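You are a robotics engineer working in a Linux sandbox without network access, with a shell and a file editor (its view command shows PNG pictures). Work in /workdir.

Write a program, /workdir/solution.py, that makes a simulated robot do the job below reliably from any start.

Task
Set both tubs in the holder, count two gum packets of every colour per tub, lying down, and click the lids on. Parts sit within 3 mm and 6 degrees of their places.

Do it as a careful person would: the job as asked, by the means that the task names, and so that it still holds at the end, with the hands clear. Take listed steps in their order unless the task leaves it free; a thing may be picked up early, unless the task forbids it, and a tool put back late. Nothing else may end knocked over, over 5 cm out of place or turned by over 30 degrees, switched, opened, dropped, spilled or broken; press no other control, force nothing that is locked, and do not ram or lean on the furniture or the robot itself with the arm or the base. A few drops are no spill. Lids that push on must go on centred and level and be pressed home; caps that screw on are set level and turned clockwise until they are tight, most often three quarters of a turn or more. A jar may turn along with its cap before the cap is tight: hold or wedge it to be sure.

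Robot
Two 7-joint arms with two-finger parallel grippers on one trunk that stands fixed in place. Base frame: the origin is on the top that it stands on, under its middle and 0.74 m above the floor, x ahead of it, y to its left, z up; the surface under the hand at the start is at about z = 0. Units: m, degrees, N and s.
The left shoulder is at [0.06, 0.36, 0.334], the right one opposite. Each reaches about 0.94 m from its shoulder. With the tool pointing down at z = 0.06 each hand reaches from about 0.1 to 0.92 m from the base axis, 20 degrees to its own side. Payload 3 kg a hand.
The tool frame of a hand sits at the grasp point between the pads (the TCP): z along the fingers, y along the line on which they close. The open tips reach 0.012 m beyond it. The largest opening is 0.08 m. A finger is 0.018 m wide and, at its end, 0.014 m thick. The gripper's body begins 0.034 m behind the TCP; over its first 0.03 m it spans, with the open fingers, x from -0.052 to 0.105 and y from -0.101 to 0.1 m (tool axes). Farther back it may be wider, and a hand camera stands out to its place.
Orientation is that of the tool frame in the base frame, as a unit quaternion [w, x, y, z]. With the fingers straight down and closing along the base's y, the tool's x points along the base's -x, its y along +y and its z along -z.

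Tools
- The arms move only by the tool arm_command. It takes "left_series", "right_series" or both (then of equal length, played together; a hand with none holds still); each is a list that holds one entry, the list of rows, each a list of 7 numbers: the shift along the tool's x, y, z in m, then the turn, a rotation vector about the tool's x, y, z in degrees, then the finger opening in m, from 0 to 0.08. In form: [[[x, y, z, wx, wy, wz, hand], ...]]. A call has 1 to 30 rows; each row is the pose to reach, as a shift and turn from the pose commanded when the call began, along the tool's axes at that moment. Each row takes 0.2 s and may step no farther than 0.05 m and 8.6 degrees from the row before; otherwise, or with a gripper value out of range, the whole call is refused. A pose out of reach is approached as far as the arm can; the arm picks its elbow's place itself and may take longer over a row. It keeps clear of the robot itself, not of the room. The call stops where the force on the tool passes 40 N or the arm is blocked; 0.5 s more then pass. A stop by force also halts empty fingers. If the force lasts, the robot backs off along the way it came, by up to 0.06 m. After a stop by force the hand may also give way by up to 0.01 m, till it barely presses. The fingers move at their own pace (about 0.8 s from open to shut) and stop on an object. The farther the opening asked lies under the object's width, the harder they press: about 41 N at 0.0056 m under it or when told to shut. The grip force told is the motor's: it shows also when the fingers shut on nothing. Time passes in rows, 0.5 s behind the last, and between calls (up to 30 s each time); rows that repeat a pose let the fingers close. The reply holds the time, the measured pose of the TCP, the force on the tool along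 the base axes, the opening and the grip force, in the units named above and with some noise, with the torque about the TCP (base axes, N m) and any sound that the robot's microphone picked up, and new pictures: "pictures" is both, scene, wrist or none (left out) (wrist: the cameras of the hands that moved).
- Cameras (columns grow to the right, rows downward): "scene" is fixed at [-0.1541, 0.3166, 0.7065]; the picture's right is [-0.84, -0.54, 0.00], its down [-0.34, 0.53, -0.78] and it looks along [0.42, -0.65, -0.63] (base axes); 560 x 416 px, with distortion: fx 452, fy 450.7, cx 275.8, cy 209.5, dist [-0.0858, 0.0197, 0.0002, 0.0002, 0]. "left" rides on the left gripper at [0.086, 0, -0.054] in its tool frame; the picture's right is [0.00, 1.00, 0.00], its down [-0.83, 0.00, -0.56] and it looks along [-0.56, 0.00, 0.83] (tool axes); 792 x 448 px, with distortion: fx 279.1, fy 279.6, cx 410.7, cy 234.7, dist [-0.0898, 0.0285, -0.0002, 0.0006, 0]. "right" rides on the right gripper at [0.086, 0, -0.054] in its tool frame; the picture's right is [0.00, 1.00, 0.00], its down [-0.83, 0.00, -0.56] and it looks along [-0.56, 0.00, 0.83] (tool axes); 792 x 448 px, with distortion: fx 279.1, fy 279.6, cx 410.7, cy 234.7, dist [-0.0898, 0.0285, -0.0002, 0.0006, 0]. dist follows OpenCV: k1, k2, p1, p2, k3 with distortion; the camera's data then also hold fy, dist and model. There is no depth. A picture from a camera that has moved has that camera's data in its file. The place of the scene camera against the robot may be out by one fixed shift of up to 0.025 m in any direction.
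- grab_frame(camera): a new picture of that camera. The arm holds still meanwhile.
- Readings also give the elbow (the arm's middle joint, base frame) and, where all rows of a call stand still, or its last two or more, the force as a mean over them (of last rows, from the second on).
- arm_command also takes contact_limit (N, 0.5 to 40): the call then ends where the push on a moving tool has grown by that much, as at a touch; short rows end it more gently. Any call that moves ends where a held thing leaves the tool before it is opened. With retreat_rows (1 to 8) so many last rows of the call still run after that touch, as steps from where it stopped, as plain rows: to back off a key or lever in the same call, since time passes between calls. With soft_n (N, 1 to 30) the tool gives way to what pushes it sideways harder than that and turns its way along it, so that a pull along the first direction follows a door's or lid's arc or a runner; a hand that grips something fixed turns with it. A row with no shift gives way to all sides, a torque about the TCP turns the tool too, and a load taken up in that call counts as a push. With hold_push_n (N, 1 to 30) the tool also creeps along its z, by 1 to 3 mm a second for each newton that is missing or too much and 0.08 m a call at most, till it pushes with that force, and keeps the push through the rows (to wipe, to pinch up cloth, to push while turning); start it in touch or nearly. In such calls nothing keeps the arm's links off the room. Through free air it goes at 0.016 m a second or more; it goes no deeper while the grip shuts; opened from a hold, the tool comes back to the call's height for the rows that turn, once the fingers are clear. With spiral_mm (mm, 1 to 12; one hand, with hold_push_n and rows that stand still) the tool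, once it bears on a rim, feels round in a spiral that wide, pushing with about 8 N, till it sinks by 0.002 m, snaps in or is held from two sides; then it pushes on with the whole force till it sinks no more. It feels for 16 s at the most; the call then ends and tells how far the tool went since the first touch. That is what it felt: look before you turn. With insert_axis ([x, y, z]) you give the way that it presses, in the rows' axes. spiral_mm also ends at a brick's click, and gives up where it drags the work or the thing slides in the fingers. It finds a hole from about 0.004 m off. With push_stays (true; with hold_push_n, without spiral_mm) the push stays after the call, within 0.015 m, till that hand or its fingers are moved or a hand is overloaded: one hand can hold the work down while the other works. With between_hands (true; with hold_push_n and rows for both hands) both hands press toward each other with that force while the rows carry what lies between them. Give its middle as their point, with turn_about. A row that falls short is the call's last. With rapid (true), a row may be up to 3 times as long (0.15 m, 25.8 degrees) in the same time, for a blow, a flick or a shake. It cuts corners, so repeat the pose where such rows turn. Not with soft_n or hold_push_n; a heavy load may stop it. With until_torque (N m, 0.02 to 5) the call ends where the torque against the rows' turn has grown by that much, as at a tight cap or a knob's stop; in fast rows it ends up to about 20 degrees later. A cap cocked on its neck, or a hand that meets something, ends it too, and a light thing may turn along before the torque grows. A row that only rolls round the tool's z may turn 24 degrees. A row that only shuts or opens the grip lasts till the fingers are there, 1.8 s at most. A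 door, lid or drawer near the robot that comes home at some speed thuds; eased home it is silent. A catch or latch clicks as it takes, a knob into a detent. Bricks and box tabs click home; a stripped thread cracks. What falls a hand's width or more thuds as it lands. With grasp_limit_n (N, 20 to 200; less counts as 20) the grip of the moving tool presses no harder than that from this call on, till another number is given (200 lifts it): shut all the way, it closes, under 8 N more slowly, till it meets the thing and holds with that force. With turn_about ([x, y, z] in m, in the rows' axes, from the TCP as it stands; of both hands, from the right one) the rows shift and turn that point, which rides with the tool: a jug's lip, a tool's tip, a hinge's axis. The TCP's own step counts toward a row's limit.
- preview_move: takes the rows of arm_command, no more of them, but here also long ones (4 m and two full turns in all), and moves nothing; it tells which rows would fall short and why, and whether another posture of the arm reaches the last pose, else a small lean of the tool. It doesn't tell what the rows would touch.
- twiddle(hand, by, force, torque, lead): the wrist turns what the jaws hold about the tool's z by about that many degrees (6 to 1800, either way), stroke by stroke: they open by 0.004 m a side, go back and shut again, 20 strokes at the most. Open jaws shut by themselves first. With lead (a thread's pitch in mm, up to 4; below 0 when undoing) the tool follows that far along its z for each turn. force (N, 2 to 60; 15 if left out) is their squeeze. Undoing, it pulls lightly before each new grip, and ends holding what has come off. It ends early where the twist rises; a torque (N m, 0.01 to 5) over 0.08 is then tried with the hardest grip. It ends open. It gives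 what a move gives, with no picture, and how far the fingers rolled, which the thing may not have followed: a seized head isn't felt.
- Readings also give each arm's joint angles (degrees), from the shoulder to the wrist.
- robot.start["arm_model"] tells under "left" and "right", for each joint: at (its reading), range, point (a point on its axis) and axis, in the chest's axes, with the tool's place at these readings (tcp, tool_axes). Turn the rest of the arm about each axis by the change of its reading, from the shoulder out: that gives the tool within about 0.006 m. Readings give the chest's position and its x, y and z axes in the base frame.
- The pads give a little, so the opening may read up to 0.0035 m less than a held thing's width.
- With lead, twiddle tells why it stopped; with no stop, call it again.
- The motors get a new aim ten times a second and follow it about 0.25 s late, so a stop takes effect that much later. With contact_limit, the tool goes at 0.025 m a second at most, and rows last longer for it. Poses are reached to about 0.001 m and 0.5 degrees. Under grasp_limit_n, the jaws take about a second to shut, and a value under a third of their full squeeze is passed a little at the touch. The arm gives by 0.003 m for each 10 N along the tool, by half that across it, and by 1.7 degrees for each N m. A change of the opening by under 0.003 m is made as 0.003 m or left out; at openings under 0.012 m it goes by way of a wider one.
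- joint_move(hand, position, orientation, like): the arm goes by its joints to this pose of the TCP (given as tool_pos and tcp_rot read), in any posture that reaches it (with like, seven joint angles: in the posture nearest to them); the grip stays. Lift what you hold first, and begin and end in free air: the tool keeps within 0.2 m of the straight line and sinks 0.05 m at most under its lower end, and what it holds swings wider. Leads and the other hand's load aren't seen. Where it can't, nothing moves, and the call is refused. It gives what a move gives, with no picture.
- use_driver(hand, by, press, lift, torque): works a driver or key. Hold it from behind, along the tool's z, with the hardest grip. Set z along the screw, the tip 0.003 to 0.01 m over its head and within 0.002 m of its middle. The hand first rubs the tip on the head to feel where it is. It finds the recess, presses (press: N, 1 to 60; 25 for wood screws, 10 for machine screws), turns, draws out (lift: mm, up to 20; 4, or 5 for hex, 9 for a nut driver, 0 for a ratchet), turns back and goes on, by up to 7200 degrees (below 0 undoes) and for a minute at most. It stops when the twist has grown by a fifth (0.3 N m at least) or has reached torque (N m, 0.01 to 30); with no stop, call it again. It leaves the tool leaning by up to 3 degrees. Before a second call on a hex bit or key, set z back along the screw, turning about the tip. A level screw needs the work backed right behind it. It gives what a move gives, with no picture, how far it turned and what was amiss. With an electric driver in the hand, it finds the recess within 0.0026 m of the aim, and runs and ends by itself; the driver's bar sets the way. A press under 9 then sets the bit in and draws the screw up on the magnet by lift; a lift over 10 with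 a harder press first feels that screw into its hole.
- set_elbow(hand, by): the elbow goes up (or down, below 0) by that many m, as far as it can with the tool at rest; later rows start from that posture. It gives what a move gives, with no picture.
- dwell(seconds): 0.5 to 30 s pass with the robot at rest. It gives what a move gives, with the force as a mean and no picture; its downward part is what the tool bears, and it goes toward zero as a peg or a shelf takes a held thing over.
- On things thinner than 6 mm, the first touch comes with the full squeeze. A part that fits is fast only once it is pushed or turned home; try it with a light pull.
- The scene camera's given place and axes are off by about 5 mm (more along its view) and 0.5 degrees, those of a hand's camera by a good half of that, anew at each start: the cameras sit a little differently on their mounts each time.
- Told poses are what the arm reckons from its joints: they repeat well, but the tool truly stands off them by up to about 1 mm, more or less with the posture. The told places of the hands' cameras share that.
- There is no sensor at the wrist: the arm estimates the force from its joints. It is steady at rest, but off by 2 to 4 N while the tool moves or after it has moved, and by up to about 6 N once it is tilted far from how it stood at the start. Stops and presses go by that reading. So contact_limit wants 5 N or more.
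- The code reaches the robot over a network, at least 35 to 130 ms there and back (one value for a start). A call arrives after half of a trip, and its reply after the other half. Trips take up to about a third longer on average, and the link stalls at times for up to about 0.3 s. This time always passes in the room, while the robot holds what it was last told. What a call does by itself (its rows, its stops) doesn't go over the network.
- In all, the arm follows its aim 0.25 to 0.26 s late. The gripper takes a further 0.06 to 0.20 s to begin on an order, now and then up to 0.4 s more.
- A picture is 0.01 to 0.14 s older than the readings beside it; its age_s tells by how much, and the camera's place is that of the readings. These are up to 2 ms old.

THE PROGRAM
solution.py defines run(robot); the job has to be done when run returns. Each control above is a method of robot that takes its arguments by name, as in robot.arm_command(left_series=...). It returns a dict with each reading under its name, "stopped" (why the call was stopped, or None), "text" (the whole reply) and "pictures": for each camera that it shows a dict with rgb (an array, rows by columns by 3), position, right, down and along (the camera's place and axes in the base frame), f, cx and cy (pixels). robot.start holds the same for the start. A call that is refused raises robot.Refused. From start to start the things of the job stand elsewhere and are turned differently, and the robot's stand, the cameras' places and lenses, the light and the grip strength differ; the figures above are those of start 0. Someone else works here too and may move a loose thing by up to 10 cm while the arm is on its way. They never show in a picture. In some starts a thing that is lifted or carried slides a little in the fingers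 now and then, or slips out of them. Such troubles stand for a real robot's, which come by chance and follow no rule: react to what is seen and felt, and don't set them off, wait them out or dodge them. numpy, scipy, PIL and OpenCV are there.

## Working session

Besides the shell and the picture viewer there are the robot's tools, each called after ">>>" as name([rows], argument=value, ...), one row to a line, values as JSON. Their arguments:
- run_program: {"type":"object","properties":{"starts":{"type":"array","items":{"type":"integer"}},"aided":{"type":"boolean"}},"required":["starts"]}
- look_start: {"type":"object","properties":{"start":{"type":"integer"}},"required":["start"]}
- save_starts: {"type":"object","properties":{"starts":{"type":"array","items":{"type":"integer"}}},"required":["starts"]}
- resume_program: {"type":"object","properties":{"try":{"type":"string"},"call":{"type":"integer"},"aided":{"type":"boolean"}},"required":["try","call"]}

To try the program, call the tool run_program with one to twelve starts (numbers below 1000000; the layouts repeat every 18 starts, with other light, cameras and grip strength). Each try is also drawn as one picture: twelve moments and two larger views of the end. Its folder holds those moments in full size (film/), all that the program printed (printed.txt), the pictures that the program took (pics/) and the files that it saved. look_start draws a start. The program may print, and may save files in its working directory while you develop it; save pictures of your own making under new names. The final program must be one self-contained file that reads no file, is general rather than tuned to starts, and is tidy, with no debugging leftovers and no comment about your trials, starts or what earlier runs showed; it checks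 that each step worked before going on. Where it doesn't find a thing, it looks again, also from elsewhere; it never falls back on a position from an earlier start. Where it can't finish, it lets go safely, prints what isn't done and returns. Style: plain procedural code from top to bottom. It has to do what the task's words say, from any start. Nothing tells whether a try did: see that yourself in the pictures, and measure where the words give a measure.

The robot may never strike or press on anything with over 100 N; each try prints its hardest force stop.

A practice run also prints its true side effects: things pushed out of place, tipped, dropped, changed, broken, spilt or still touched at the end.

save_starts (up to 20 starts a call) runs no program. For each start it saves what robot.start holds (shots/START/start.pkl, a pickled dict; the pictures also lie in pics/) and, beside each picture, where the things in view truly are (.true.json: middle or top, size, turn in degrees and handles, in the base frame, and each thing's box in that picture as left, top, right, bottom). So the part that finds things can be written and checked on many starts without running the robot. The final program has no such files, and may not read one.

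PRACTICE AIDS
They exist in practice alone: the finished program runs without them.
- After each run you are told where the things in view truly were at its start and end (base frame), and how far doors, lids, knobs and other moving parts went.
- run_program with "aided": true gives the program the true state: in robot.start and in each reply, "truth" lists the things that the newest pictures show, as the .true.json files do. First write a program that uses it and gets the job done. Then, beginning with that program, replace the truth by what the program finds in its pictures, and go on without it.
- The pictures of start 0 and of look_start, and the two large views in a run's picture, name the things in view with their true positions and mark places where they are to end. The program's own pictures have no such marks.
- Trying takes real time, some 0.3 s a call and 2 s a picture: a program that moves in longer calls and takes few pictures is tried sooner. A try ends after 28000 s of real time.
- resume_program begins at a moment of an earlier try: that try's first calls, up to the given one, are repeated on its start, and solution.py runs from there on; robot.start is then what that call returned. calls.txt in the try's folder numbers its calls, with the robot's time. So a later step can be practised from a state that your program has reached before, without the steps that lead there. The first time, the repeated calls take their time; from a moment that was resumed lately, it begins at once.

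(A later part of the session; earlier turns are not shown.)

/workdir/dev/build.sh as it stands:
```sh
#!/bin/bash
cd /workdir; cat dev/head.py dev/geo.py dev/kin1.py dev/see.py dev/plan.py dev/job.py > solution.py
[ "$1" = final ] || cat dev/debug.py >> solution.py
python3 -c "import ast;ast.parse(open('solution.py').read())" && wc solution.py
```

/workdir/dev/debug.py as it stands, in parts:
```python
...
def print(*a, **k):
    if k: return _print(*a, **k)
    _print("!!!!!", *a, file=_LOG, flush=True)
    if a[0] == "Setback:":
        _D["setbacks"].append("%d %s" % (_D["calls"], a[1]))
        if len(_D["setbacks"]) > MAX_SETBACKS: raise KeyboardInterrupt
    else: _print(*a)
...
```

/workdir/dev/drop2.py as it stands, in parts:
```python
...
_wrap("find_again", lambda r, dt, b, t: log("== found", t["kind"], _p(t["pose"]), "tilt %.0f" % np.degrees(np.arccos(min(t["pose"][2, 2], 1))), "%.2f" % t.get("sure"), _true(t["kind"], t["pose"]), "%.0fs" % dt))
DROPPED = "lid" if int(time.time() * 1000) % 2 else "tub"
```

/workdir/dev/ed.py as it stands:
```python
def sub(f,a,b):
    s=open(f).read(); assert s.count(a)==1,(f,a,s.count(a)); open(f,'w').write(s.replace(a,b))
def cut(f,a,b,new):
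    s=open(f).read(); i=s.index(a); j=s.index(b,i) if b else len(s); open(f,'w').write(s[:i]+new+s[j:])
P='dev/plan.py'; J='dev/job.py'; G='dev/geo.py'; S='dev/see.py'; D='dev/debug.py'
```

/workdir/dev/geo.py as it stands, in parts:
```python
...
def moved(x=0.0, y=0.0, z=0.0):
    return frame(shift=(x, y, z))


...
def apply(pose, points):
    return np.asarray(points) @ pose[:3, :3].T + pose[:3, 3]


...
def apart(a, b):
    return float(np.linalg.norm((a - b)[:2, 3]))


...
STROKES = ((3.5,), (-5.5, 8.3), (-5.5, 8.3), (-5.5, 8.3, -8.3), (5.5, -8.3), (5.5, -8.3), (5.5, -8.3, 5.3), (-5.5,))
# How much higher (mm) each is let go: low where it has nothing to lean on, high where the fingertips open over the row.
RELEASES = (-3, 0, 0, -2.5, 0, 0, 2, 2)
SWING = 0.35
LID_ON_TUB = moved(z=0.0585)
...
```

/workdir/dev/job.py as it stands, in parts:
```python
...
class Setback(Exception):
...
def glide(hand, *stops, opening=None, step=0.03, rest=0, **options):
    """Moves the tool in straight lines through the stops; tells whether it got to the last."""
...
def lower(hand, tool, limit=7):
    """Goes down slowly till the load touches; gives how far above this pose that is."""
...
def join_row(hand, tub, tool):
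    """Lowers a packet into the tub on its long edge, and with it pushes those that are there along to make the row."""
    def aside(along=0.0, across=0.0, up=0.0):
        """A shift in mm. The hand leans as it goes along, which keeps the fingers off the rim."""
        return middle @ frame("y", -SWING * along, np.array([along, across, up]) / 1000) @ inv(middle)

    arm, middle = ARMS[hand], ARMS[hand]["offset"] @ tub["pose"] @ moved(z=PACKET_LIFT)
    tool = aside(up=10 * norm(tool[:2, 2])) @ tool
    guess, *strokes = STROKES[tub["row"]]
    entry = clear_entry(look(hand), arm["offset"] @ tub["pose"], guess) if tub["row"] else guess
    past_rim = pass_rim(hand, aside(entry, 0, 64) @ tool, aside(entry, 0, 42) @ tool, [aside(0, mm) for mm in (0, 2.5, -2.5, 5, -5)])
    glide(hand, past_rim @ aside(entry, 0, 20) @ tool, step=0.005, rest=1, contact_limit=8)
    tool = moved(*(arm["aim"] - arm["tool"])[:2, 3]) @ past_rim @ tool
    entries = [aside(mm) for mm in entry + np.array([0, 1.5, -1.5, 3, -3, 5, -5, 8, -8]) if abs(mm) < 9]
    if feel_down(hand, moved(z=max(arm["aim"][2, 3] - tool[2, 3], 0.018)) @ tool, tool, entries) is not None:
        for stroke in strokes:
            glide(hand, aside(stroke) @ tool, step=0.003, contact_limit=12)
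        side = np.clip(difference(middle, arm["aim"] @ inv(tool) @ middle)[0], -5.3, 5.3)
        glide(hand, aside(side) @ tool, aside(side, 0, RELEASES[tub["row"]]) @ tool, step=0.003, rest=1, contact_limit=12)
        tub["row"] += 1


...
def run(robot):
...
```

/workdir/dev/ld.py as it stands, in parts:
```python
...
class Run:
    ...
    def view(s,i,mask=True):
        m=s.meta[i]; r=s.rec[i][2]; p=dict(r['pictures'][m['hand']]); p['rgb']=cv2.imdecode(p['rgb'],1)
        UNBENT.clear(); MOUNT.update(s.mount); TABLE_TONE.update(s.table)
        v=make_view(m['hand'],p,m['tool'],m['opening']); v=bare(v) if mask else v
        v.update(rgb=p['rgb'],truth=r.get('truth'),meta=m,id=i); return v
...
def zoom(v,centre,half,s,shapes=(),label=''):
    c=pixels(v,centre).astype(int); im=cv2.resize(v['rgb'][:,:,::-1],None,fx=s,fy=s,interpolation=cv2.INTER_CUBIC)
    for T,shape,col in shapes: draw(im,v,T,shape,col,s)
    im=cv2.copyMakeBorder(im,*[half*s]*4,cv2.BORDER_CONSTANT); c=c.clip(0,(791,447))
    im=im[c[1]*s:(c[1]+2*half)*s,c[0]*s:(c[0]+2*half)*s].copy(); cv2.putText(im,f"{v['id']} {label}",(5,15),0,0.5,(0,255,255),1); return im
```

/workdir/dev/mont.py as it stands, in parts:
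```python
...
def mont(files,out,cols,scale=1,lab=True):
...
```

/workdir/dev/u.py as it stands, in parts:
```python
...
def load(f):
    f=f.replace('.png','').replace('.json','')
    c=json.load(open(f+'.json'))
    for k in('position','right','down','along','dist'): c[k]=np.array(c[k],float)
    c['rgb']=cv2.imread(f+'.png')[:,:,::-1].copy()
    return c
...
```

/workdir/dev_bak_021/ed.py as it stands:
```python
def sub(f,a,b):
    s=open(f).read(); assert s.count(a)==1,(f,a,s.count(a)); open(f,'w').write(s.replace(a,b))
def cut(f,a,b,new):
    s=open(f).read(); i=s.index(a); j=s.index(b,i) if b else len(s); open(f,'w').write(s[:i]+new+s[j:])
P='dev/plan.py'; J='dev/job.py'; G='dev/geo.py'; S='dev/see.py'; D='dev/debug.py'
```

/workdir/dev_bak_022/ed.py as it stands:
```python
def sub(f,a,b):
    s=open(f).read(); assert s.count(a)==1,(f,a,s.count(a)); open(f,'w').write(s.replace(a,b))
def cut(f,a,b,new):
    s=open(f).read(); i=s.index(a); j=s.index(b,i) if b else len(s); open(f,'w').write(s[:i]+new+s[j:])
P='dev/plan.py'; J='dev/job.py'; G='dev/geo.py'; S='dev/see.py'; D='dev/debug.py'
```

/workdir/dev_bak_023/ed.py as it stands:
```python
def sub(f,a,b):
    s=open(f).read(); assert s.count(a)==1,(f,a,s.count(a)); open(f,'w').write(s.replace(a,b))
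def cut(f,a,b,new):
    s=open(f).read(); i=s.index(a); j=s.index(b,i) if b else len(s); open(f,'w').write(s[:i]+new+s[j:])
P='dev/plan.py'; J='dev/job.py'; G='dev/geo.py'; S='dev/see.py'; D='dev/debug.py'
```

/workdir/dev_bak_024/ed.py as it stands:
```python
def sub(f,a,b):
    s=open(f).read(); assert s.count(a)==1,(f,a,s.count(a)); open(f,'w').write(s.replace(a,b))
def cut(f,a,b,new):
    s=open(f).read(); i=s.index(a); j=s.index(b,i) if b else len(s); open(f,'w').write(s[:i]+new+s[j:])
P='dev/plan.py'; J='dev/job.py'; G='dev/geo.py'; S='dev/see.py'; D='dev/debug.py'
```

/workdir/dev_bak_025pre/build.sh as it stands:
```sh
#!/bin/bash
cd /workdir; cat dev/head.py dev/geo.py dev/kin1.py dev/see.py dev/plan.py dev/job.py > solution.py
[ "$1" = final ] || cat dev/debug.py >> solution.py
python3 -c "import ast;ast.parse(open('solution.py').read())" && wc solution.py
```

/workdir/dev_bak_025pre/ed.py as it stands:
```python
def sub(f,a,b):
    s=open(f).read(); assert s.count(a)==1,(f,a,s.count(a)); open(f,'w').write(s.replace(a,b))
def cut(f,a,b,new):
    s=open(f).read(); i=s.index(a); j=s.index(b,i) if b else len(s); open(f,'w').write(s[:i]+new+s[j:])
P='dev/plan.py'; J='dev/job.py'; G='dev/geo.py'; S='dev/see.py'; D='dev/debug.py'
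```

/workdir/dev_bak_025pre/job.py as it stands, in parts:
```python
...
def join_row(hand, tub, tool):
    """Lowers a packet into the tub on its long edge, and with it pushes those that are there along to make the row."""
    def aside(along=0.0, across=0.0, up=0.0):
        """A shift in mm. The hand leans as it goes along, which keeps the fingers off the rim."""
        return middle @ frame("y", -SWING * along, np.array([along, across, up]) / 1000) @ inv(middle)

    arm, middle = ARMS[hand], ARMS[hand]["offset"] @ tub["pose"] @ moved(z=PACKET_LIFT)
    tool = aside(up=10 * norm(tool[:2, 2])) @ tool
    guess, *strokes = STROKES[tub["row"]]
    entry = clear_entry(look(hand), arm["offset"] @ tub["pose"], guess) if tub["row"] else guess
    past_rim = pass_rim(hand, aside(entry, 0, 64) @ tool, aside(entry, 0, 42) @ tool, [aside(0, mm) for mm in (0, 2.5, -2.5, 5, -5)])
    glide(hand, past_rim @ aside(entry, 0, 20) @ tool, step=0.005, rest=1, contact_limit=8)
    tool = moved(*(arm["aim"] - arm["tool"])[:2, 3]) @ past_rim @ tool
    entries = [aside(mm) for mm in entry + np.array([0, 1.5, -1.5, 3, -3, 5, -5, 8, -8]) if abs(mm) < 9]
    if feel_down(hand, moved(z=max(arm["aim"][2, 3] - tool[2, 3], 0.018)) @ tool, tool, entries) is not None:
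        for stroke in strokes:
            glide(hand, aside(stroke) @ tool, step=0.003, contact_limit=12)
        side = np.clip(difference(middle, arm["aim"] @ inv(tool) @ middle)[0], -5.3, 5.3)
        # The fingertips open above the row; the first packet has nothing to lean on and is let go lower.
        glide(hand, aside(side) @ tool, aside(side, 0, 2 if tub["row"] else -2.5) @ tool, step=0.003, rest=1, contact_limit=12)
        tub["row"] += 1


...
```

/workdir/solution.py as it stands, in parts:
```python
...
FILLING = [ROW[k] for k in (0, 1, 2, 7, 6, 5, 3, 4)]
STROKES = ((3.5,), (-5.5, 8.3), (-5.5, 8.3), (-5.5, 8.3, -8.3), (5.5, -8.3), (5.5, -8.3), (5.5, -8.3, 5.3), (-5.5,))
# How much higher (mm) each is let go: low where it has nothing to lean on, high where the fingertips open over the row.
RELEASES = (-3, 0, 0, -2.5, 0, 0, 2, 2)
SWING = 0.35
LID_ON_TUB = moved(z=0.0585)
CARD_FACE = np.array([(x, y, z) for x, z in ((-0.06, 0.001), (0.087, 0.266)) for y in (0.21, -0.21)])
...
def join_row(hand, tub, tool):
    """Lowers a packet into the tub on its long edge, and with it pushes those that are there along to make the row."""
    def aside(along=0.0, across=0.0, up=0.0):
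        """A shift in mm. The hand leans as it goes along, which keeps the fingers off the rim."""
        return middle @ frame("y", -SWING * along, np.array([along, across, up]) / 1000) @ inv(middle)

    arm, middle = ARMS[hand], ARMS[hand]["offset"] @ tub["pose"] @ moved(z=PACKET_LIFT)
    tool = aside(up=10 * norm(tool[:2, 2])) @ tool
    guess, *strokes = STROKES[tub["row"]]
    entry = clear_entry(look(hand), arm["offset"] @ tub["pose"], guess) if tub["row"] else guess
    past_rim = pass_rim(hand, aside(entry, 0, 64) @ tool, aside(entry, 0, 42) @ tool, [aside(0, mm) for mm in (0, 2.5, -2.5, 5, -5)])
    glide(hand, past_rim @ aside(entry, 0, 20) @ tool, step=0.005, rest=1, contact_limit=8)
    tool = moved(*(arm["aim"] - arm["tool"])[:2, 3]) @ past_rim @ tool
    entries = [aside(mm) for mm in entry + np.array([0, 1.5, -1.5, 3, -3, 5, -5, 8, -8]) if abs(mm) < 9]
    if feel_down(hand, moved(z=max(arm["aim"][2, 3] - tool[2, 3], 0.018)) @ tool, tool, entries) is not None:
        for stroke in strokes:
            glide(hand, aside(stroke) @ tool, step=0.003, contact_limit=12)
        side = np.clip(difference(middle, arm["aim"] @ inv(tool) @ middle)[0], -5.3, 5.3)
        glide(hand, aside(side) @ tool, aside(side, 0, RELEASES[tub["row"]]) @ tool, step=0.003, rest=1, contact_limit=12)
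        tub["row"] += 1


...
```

```bash
cd /workdir && cat > dev/rows3.py <<'E'
exec(open('/workdir/dev/ld.py').read())
"""rows3.py run...: the state of the tub before (join_row look) and after each packet"""
for name in sys.argv[1:]:
    R=Run(name); print(name)
    for i,m in R.meta.items():
        if (m['who'][1]=='add_packet' and not m['load']):
            tr=R.rec[i][2].get('truth') or []
            tubs=[t for t in m['things'] if t['kind']=='tub' and t['pose'] is not None and apart(t['pose'],m['tool'])<0.03]
            tt=[t for t in tr if t['name'].endswith('tub') and apart(moved(*t['centre']),m['tool'])<0.03]
            I=inv(tubs[0]['pose']); P=sorted([(apply(I,t['centre'])*1000).tolist()+[t['tilt']] for t in tr if 'packet' in t['name']]); P=[p for p in P if abs(p[0])<42 and abs(p[1])<30]
            j=max(k for k in R.meta if k<i); stops=sum(1 for k in range(j,i) if not isinstance(R.rec[k][2],str) and R.rec[k][2]['stopped'])
            print(' ',i,m['hand'][0],len(tubs[0]['packets']),'tub%+.0f'%(apply(I,tt[0]['centre'])[0]*1000) if tt else '','stops',stops,' '.join('%.0f%s'%(p[0],'' if abs(p[3]-90)<3 and p[2]<17 else '(t%d z%.0f)'%(p[3],p[2])) for p in P))
E
OMP_NUM_THREADS=1 python3 dev/rows3.py 026_start244 026_start245 026_start243 026_start260 026_start240
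```

```text
026_start244
  113 l 1 tub+1 stops 0 4
  141 l 2 tub+1 stops 2 8 18
  161 l 3 tub+1 stops 0 6 17 25
  182 l 4 tub-1 stops 0 -6 15 23 31
  202 l 5 tub-1 stops 0 -15 15 23 31
  222 l 6 tub-1 stops 0 -24 -5 15 23 31
  243 l 7 tub+1 stops 0 -31 -14 8 17 25 33
  262 l 8 tub+1 stops 0 -31 -14 -4 8 16 25 33
  293 l 1 tub-1 stops 0 6
  315 l 2 tub+1 stops 0 8 20
  335 l 3 tub+1 stops 0 7 19 27
  362 r 4 tub-1 stops 0 12 21 30
  382 r 5 tub-1 stops 0 -5 12 21 30
  407 l 6 tub-1 stops 0 -15 -5 12 21 30
  447 l 7 tub-1 stops 8 -16 -8 6(t154 z28) 13 21 30
  470 l 8 tub+1 stops 0 -23 -15 -7 8 17 25 33
026_start245
  171 l 1 tub+1 stops 0 5
  191 l 2 tub+1 stops 0 6 18
  211 l 3 tub+1 stops 0 5 16 24
  238 r 4 tub-1 stops 0 11 22 30
  260 r 5 tub-1 stops 0 11 22 30
  300 r 6 tub-1 stops 8 -5(t90 z35) 12 22 30
  340 r 7 tub-1 stops 8 -14(t90 z36) 6(t150 z28) 13 22 30
  377 r 8 tub-1 stops 7 -16(t90 z36) -4(t90 z36) 0 15 23 31
  400 l 1 tub+0 stops 0 7
  422 l 2 tub+0 stops 0 5 16
  442 l 3 tub+1 stops 0 7 18 26
  471 r 4 tub-1 stops 0 -8 12 22 30
  493 r 5 tub-1 stops 0 -18 -6 12 22 30
  519 l 6 tub-1 stops 0 -24 -16 -6 12 22 31
  545 r 7 tub+1 stops 0 -31 -23 -15 7 15 24 33
  568 l 8 tub-1 stops 0 -32 -24 -16 -7 5 13 23 31
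026_start243
  106 r 1 tub+1 stops 0 3
  131 l 2 tub+1 stops 0 7 17
  151 l 3 tub+1 stops 0 5 17 25
  179 r 4 tub-1 stops 0 9 19 29
  216 r 5 tub-1 stops 7 10(t180 z29) 11 20 30
  242 r 6 tub-1 stops 2 -7 6 14 22 30
  276 r 7 tub-1 stops 6 -9 6(t180 z29) 7 15 23 31
  313 r 8 tub+1 stops 7 -24 -8 7(t180 z29) 9 17 25 33
  335 l 1 tub+1 stops 0 5
  358 r 2 tub+1 stops 0 5 16
  378 r 3 tub+1 stops 0 7 18 26
  399 r 4 tub-1 stops 0 15 23 31
  433 r 5 tub-1 stops 0 -4 15 23 31
  453 r 6 tub-1 stops 0 -16 -6 15 23 31
  479 l 7 tub+1 stops 0 -22 -14 9 17 25 33
  499 l 8 tub-0 stops 0 -22 -14 -5 8 16 24 32
026_start260
  112 r 1 tub-0 stops 0 4
  132 r 2 tub-0 stops 0 6 17
  158 l 3 tub-0 stops 0 5 16 24
  179 l 4 tub-0 stops 0 -8 8 23 31
  213 l 5 tub-1 stops 4 -16 -5 12 22 31
  253 l 6 tub-1 stops 8 -16 -8 7(t153 z27) 15 23 31
  275 l 7 tub+1 stops 0 -24 -16 -5 9 17 25 33
  312 l 8 tub+1 stops 7 -26 -18 -10 -1 9 17 25 33
  333 r 1 tub-1 stops 0 9
  353 r 2 tub+1 stops 0 7 18
  373 r 3 tub+1 stops 0 6 17 25
  394 r 4 tub-1 stops 0 -7 14 23 31
  436 r 5 tub-1 stops 0 -16 -4 14 23 31
  456 r 6 tub-1 stops 0 -24 -16 -5 14 23 31
  477 r 7 tub+1 stops 0 -30 -21 -13 7 16 24 33
  496 r 8 tub-0 stops 0 -31 -22 -14 -5 6 15 23 32
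026_start240
  118 r 1 tub-0 stops 0 4
  138 r 2 tub+1 stops 0 7 18
  164 l 3 tub+1 stops 0 6 18 26
  185 l 4 tub-0 stops 0 14 23 31
  206 l 5 tub-1 stops 0 -6 13 23 31
  226 l 6 tub-1 stops 0 -16 -5 13 23 31
  254 r 7 tub+1 stops 1 -23 -15 6 15 24 32
  280 l 8 tub-0 stops 0 -24 -16 -6 5 14 24 32
  302 r 1 tub-0 stops 0 8
  334 r 2 tub-0 stops 0 4 16
  354 r 3 tub+1 stops 0 6 17 25
  381 l 4 tub-1 stops 0 -6 12 22 30
  402 l 5 tub-1 stops 0 -16 -4 12 22 30
  446 r 6 tub-1 stops 8 -18 3 14 22 30
  502 l 7 tub-1 stops 7 -18 -2(t90 z36) 1 14 23 31
  540 r 8 tub-1 stops 6 -18 -16(t0 z29) -1(t90 z36) 2 14 23 31
```

```bash
cd /workdir && OMP_NUM_THREADS=1 python3 dev/rows3.py $(ls runs | grep '^02[45]') > v/r.txt; for n in 2 3 4 5 6 7; do echo "== $n"; awk -v n=$n '$3==n {s=""; for(i=6;i<=NF;i++) s=s" "$i; printf "%s |", s}' v/r.txt | sed 's/| 0 /| /g'; echo; done
```

```text
== 2
 0 6 17 | 6 19 | 6 17 | 6 16 | 6 17 | 6 17 | 6 17 | 6 17 | 8 16 | -8(t180 z8) 9 | -5(t0 z8) 16 | 5 17 | 1 6 18 | 6 17 | 5 16 | 4 16 | 5 17 | 2 7 18 | 7 17 | 5 17 | 6 17 | 6 17 | 5 16 | 6 17 | 7 17 | 8 17 | 7 17 | 1 15 | 5 16 | 5 17 | 6 16 | 5 16 | 5 15 | 5 16 | 9 17 | 6 16 | 8 16 | 2 7 18 | 8 18 | 5 17 | 6 18 | 8 17 |
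== 3
 0 6 16 24 | 6 17 25 | 8 19 27 | 6 18 26 | 6 16 24 | 6 17 25 | 6 17 25 | 5 16 24 | 5 16 24 | -8(t180 z8) 8 17 | -3(t0 z8) 7(t90 z23) 16 | 6 17 25 | 7 18 26 | 6 17 25 | 5 16 24 | 5 15 23 | 6 17 25 | 5 16 24 | 7 18 26 | 6 17 25 | 6 18 26 | 7 18 26 | 5 16 24 | 6 17 25 | 7 17 25 | 7 18 26 | 5 17 25 | 5 16 24 | 5 17 25 | 6 17 25 | 7 18 26 | 5 17 25 | 7 19 27 | 5 16 24 | 5 16 24 | 6 17 25 | 6 16 24 | 5 17 25 | 6 16 24 | 4 15 23 | 5 16 24 | 6 17 25 |
== 4
 0 14 22 31 | -6 14 23 31 | 18 26 34 | -6 15 23 31 | 13 21 29 | 14 22 30 | 14 22 30 | -7 15 23 31 | 14 22 30 | -9(t180 z8) -6(t90 z23) 15 23 | 5 -4(t0 z8) 8(t97 z22) 16 | 14 22 30 | 13 22 30 | 17 25 33 | 13 21 30 | -9 13 22 30 | 14 22 30 | -7 15 23 31 | 15 23 31 | -4 17 25 33 | 15 23 31 | 12 21 29 | 14 22 30 | -5 16 24 32 | 17 25 33 | -22(t180 z8) 15 23 31 | 14 22 31 | -8 13 21 29 | 14 22 31 | 16 24 32 | 14 23 31 | -6 14 22 31 | 15 23 31 | -6 15 23 31 | 14 22 30 | 15 23 31 | 13 22 30 | -7 14 22 30 | 13 21 30 | -7 14 22 30 | 14 22 30 | -8 14 22 30 |
== 5
 0 -7 14 22 31 | -17 14 23 31 | 16 24 32 | -15 -5 15 23 31 | -5 13 21 29 | -5 14 22 30 | -6 14 22 30 | -18 -7 14 22 30 | -7 14 22 30 | 7 -10(t90 z23) -9(t180 z8) 16 24 | 7 -3(t0 z8) 1(t90 z43) 9(t90 z22) 17 | -5 14 22 30 | -5 13 22 30 | -8 14 22 31 | -6 13 21 30 | -17 13 22 30 | 14 22 30 | -16 -5 15 23 31 | 15 23 31 | -17 -6 16 24 32 | -6 15 23 31 | 1 -6 12 21 29 | 14 22 30 | -17 -6 16 24 32 | 15 23 31 | -22(t180 z8) -5 15 23 31 | 14 22 31 | -16 -5 13 21 29 | -5 14 22 31 | -6 16 24 32 | -5 14 23 31 | -15 14 22 31 | 15 23 31 | -17 -6 15 23 31 | -5 14 22 30 | -7 14 22 30 | 13 22 31 | -17 -6 14 22 30 | 13 21 30 | -16 -5 14 22 30 | 14 22 30 | -16 -5 14 22 30 |
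== 6
 0 -16 -6 14 22 31 | -24 -6 14 22 31 | -5 16 24 32 | -23 -15 -5 15 23 31 | -17 -6 13 21 30 | -15 -5 14 22 30 | -17 -6 14 22 30 | -23 -15 -4 14 22 30 | -18 -8 13 21 29 | 5 -16(t90 z23) -10(t180 z8) 7(t67 z21) 16 24 | 3 -4(t90 z23) -3(t0 z8) 18(t180 z16) 25(t0 z32) 26(t180 z8) | -17 -6 14 22 30 | -17 -5 13 21 30 | -16 -5 14 22 31 | -17 -7 13 21 30 | -26 -6 13 22 30 | -4 14 22 30 | -24 -16 -5 14 23 31 | -5 15 23 31 | -23 -15 -5 16 24 32 | -17 -5 15 23 31 | -16 -5 12 21 29 | -5 14 22 30 | -24 -16 -6 16 24 32 | -4 15 23 31 | -25(t180 z8) -10 -0 15 23 31 | 1 -6 14 22 31 | 1 -24 -16 -5 13 21 29 | -17 -6 14 22 31 | -18 -7 15 23 31 | -15 -5 14 23 31 | 1 -24 -5 14 22 31 | -6 15 23 31 | -24 -16 -5 15 23 31 | -16 -5 14 22 30 | -18 -6 14 22 30 | -5 13 22 31 | -24 -16 -6 14 22 30 | -6 13 21 30 | 3 -24 -16 -5 15 23 31 | -6 14 22 30 | -24 -16 -5 14 22 30 |
== 7
 0 -24 -16 5 15 23 31 | -32 -16 5 14 22 31 | -14 8 17 25 34 | -31 -23 -15 6 15 23 31 | -22 -14 7 16 24 32 | 1 -25 -17 5 14 22 30 | -22 -14 7 16 24 32 | 7 -23 -7 -3(t90 z35) 15 23 31 | -25 -17 5 13 21 29 | 7 -23(t90 z23) -18(t180 z8) -3(t90 z23) 6(t0 z8) 21 29 | 7 -12(t90 z23) -4(t0 z8) -4(t90 z23) 19(t180 z16) 26(t0 z32) 26(t180 z8) | -22 -14 8 16 24 32 | -24 -16 6 14 22 31 | -22 -14 8 16 24 33 | -24 -16 6 14 22 30 | -32 -16 5 14 22 30 | -15 7 15 23 31 | -30 -21 -13 8 16 24 33 | -15 7 16 24 32 | -30 -22 -14 8 17 25 33 | -25 -17 5 15 23 31 | 3 -25 -17 3 12 21 29 | -15 7 15 23 31 | -31 -23 -15 6 16 24 33 | -16 6 15 23 31 | 6 -25(t180 z8) -10 -5(t90 z36) -1 16 24 32 | -14 7 16 24 33 | 1 -32 -24 -16 5 14 22 30 | -22 -14 8 16 24 32 | -23 -15 7 17 25 33 | -21 -13 8 16 25 33 | -31 -14 6 16 24 33 | -16 5 15 23 31 | -30 -22 -14 7 17 25 33 | -24 -16 5 14 22 30 | -22 -14 7 15 24 32 | -14 7 15 23 32 | -30 -22 -13 7 16 24 32 | -15 6 15 23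 32 | -31 -22 -14 8 17 25 33 | -14 7 16 24 32 | -29 -21 -13 9 17 25 33 |
```

```bash
cd /workdir && python3 - <<'E'
exec(open('dev/ed.py').read())
sub(G,'''# How much higher (mm) each is let go: low where it has nothing to lean on, high where the fingertips open over the row.
RELEASES = (-3, 0, 0, -2.5, 0, 0, 2, 2)
''','')
sub(J,'''        glide(hand, aside(side) @ tool, aside(side, 0, RELEASES[tub["row"]]) @ tool, step=0.003, rest=1, contact_limit=12)
''','''        # The fingertips open above the row; the first packet has nothing to lean on and is let go lower.
        glide(hand, aside(side) @ tool, aside(side, 0, 2 if tub["row"] else -2.5) @ tool, step=0.003, rest=1, contact_limit=12)
''')
import cv2
im=cv2.imread('start0/pics/000_scene.png'); print(im.shape); cv2.imwrite('v/a.png',cv2.resize(im,None,fx=2,fy=2,interpolation=cv2.INTER_CUBIC))
E
ls shots | head -3; ls shots/0/pics; python3 -c "
import json,glob
for f in glob.glob('/workdir/shots/0/pics/*.true.json'):
    d=json.load(open(f)); print(f, type(d), (list(d.keys()) if isinstance(d,dict) else [ (t['name'],[k for k in t if k!='name']) for t in d][:3]))
"
```

```text
(416, 560, 3)
0
1
10
000_left.json
000_left.png
000_left.true.json
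000_right.json
000_right.png
000_right.true.json
000_scene.json
000_scene.png
000_scene.true.json
/workdir/shots/0/pics/000_scene.true.json <class 'dict'> ['time_s', 'things']
/workdir/shots/0/pics/000_right.true.json <class 'dict'> ['time_s', 'things']
/workdir/shots/0/pics/000_left.true.json <class 'dict'> ['time_s', 'things']
```

View /workdir/v/a.png

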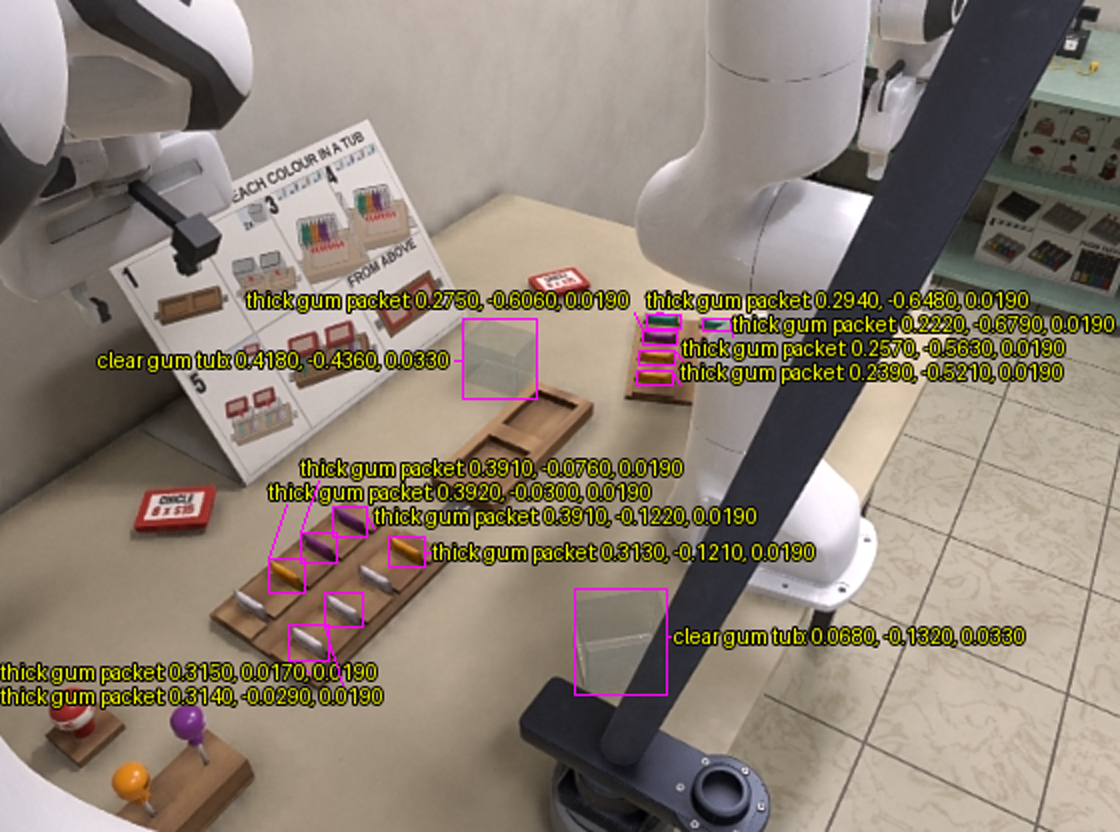

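```bash
cd /workdir && cat > dev/t60.py <<'E'
exec(open('/workdir/dev/ld.py').read())
def T_of(r,h):
    w,*v=r[h+'_tcp_rot']; T=moved(*r[h+'_tool_pos']); T[:3,:3]=Rotation.from_quat([*v,w]).as_matrix(); return T
R=Run('026_start247'); ids=[i for i in R.meta if 295<i<346]
for i in ids:
    m=R.meta[i]; tr=R.rec[i][2].get('truth') or []
    print(i,m['who'][:2],[(t['name'][-6:],t['centre'],t['yaw'],t['tilt']) for t in tr if norm(np.array(t['centre'][:2])-(0.321,-0.177))<0.04])
print([t['pose'] for t in R.meta[324]['things'] if t['kind']=='tub'])
for i in range(324,344):
    r=R.rec[i][2]; T=T_of(r,'left'); print(i,apply(T,(0,0,0.0265))*1000-(321,-177,8),r['left_ft_force'],r['left_wrist_torque'],(r['stopped'] or '')[:20], [t for t in r['text'].split('\n') if 'touch' in t][:1])
ims=[zoom(R.view(i),np.array([0.321,-0.177,0.02]),70,4) for i in (324,345)]
mont(ims,'v/a.png',2)
E
python3 dev/t60.py | cut -c1-260
```

```text
297 ['look', 'add_packet'] [('um tub', [0.321, -0.178, 0.041], -90.0, 0), ('packet', [0.321, -0.175, 0.023], 3.0, 90)]
299 ['look', 'come_down'] [('um tub', [0.321, -0.178, 0.041], -90.0, 0), ('packet', [0.321, -0.175, 0.023], 3.0, 90)]
301 ['look', 'come_down'] [('um tub', [0.321, -0.178, 0.041], -90.0, 0), ('packet', [0.321, -0.175, 0.023], 3.0, 90)]
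309 ['look', 'shift'] [('um tub', [0.321, -0.178, 0.041], -90.0, 0), ('packet', [0.321, -0.175, 0.023], 3.0, 90)]
315 ['look', 'come_down'] [('um tub', [0.321, -0.178, 0.041], -90.0, 0), ('packet', [0.321, -0.175, 0.023], 3.0, 90)]
317 ['look', 'come_down'] [('um tub', [0.321, -0.178, 0.041], -90.0, 0), ('packet', [0.321, -0.175, 0.023], 3.0, 90)]
324 ['look', 'join_row'] [('um tub', [0.321, -0.178, 0.041], -90.0, 0), ('packet', [0.321, -0.178, 0.108], 0.0, 92), ('packet', [0.321, -0.175, 0.023], 3.0, 90)]
345 ['look', 'add_packet'] [('um tub', [0.321, -0.177, 0.041], -90.0, 0), ('packet', [0.324, -0.177, 0.044], 0.0, 90), ('packet', [0.324, -0.174, 0.023], 4.0, 90)]
[array([[ 0.002, -1.   ,  0.   ,  0.32 ],
       [ 1.   ,  0.002,  0.   , -0.282],
       [ 0.   ,  0.   ,  1.   ,  0.008],
       [ 0.   ,  0.   ,  0.   ,  1.   ]]), array([[ 0.002, -1.   ,  0.   ,  0.32 ],
       [ 1.   ,  0.002,  0.   , -0.178],
       [ 0.   ,  0.   ,  1.   ,  0.008],
       [ 0.   ,  0.   ,  0.   ,  1.   ]])]
324 [-0.306 -1.053 90.4  ] [-0.7, -0.7, 0.4] [0.17, -0.02, 0.31]  []
325 [-0.7   -7.865 77.026] [-1.6, -0.1, 0.3] [-0.01, 0.07, 0.13]  []
326 [-0.6   -7.865 54.626] [-0.7, -1.9, -0.3] [0.06, 0.19, 0.08]  []
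327 [-0.701 -8.165 32.826] [-1.3, -1.1, 0.8] [0.07, 0.11, 0.28]  []
328 [-0.1   -7.365 32.926] [-0.3, -1.1, 0.2] [0.05, 0.23, 0.18]  []
329 [-0.601 -8.371 24.131] [-1.3, -0.2, -0.7] [-0.03, -0.11, 0.01] stopped in row 4 (le []
330 [-0.042 -6.813 30.524] [0.0, -1.4, 0.8] [0.19, 0.29, -0.2]  []
331 [-0.301 -5.301 30.715] [-1.2, -0.4, 0.4] [0.03, 0.03, -0.14]  []
332 [ 0.299 -6.701 25.515] [0.6, -1.0, 1.4] [0.08, 0.25, -0.09] stopped in row 4 (le []
333 [-1.501 -4.701 30.315] [-0.1, -1.9, -0.1] [0.19, 0.04, 0.03]  []
334 [-1.342 -3.295 30.712] [-1.5, -1.0, -1.4] [-0.01, -0.15, -0.05]  []
335 [-1.542 -4.495 25.412] [0.0, -0.6, 1.7] [-0.12, 0.23, -0.05] stopped in row 4 (le []
336 [ 0.299 -4.283 30.706] [-1.0, -1.3, -1.0] [0.04, 0.09, -0.09]  []
337 [-0.    -2.665 30.601] [-0.9, -0.5, 0.1] [-0.02, 0.17, -0.14]  []
338 [ 0.2   -3.218 25.502] [-0.2, -1.2, 3.3] [-0.07, 0.25, -0.06] stopped in row 4 (le []
339 [-0.9   -1.765 30.601] [-0.3, -0.8, -0.4] [-0.02, 0.12, -0.23]  []
340 [-0.8   -0.047 30.9  ] [-0.8, -1.3, 0.3] [0.12, 0.0, -0.01]  []
341 [-0.8  0.1 25.6] [-0.6, -1.9, 1.9] [0.24, 0.08, 0.02] stopped in row 4 (le []
342 [ 0.    -0.047 30.9  ] [-1.9, 0.8, -0.7] [-0.24, -0.06, -0.35]  []
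343 [-0.359 -0.141 30.801] [-0.5, 0.1, -1.9] [-0.2, 0.03, -0.35]  []
```

View /workdir/v/a.png

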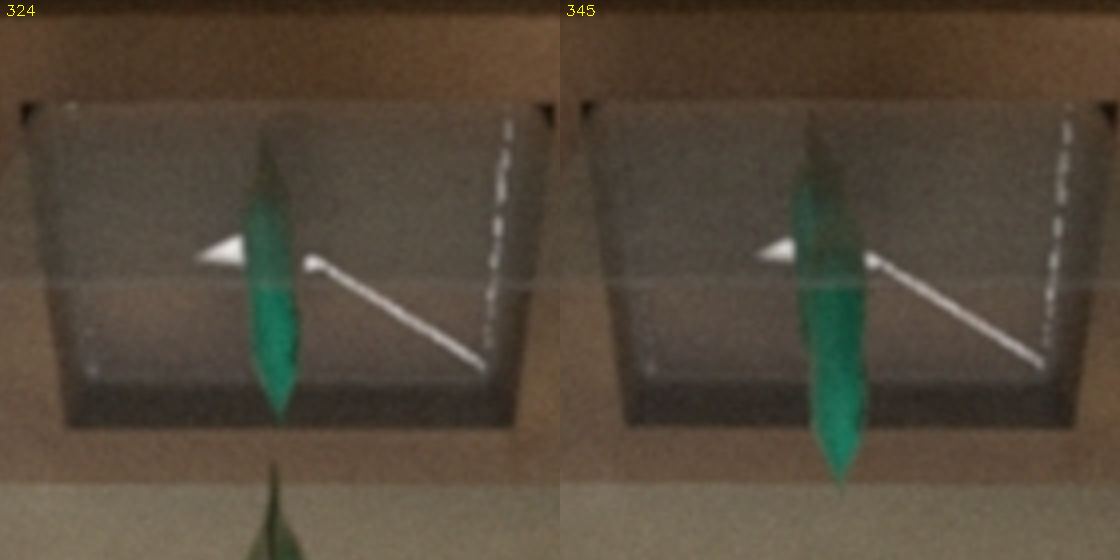

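```bash
cd /workdir && cat > dev/t61.py <<'E'
exec(open('/workdir/dev/ld.py').read())
def T_of(r,h):
    w,*v=r[h+'_tcp_rot']; T=moved(*r[h+'_tool_pos']); T[:3,:3]=Rotation.from_quat([*v,w]).as_matrix(); return T
out={}
for d in sorted(sum((glob.glob('/workdir/runs/%s*'%p) for p in sys.argv[1:]),[])):
    R=Run(d.split('/')[-1])
    for i,m in R.meta.items():
        if m['who'][1]=='add_packet' and not m['load']:
            tubs=[t for t in m['things'] if t['kind']=='tub' and t['pose'] is not None and apart(t['pose'],m['tool'])<0.03]
            n=len(tubs[0]['packets']); h=m['hand']; a,b=R.rec[i-3][2],R.rec[i-2][2]; T=inv(tubs[0]['pose'])@T_of(b,h)
            if T[2,3]>0.05: continue
            F=(np.array(b[h+'_ft_force'])-a[h+'_ft_force'])@tubs[0]['pose'][:3,0]
            out.setdefault((d.split('/')[-1][:3],n),[]).append((round(b[h+'_opening']*1000,1),round(F,1)))
for k in sorted(out): a=np.array(out[k]); print(k,len(a),'open',np.sort(a[:,0])[:6],'F',np.sort(a[:,1])[[0,1,2,-3,-2,-1]])
E
OMP_NUM_THREADS=1 python3 dev/t61.py 025 026
```

```text
('025', 1) 22 open [11.5 11.5 11.6 11.6 11.7 11.8] F [-0.7 -0.6 -0.2  0.1  0.2  2.9]
('025', 2) 22 open [11.5 11.5 11.6 11.6 11.7 11.7] F [-1.8 -0.3 -0.2  0.4  0.5  0.6]
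('025', 3) 22 open [11.5 11.6 11.6 11.8 11.8 11.8] F [-0.2 -0.1  0.   0.3  0.4  0.5]
('025', 4) 22 open [11.5 11.5 11.5 11.6 11.6 11.8] F [-0.6 -0.5 -0.3  0.1  0.2  0.4]
('025', 5) 22 open [11.5 11.5 11.6 11.6 11.7 11.7] F [-0.2 -0.2 -0.2  0.1  0.2  0.2]
('025', 6) 22 open [11.5 11.5 11.5 11.5 11.6 11.6] F [-2.3 -0.8 -0.1  0.1  0.2  0.4]
('025', 7) 21 open [11.5 11.5 11.5 11.6 11.6 11.6] F [-0.3 -0.2 -0.1  0.1  0.3  1.1]
('025', 8) 21 open [11.5 11.5 11.6 11.6 11.6 11.7] F [-0.1 -0.1 -0.1  0.1  0.3  1.2]
('026', 1) 24 open [11.8 11.8 11.8 11.8 11.8 11.8] F [-0.2 -0.1 -0.1  0.1  0.2  1. ]
('026', 2) 23 open [11.8 11.8 11.8 11.8 11.8 11.8] F [-1.1 -0.3 -0.1  0.6  0.7  1.1]
('026', 3) 23 open [11.8 11.8 11.8 11.8 11.8 11.8] F [-0.3 -0.2 -0.1  0.1  0.2  0.4]
('026', 4) 24 open [10.7 10.9 11.  11.8 11.8 11.8] F [-3.5 -3.4 -2.6  1.   1.2  1.9]
('026', 5) 21 open [11.8 11.8 11.8 11.8 11.8 11.8] F [-0.5 -0.2  0.   0.4  0.8  2.5]
('026', 6) 17 open [11.8 11.8 11.8 11.8 11.8 11.8] F [-0.2 -0.1 -0.1  0.1  0.1  0.3]
('026', 7) 16 open [11.8 11.8 11.8 11.8 11.8 11.8] F [-0.2 -0.1  0.   0.1  0.2  0.4]
('026', 8) 16 open [11.8 11.8 11.8 11.8 11.8 11.8] F [-0.1 -0.1 -0.1  0.1  1.   7.2]
```

```bash
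cd /workdir && python3 - <<'E'
exec(open('dev/ed.py').read())
sub(G,'''SWING = 0.35
''','''# How much higher (mm) each is let go: low, so that it stays on its edge, but with the fingers clear of the rim and of the row.
RELEASES = (-2.5, 0, 0, 0, 0, 0, 2, 2)
SWING = 0.35
''')
sub(G,'((3.5,), (-5.5, 8.3), (-5.5, 8.3), (-5.5, 8.3, -8.3),','((3.5,), (-7, 8.3), (-7, 8.3), (-7, 8.3, -8.3),')
sub(J,'''        # The fingertips open above the row; the first packet has nothing to lean on and is let go lower.
        glide(hand, aside(side) @ tool, aside(side, 0, 2 if tub["row"] else -2.5) @ tool, step=0.003, rest=1, contact_limit=12)
''','''        glide(hand, aside(side) @ tool, aside(side, 0, RELEASES[tub["row"]]) @ tool, step=0.003, rest=1, contact_limit=12)
''')
sub(J,'if abs(mm) < 9]','if abs(mm) < 9.6]')
sub('dev/drop2.py','''DROPPED = "lid" if int(time.time() * 1000) % 2 else "tub"''','''DROPPED = "lid" if int(time.time() * 1000) % 4 == 0 else "tub"''')
E
dev/build.sh; cat dev/drop2.py >> solution.py
```

```text
 1902 12417 96459 solution.py
```

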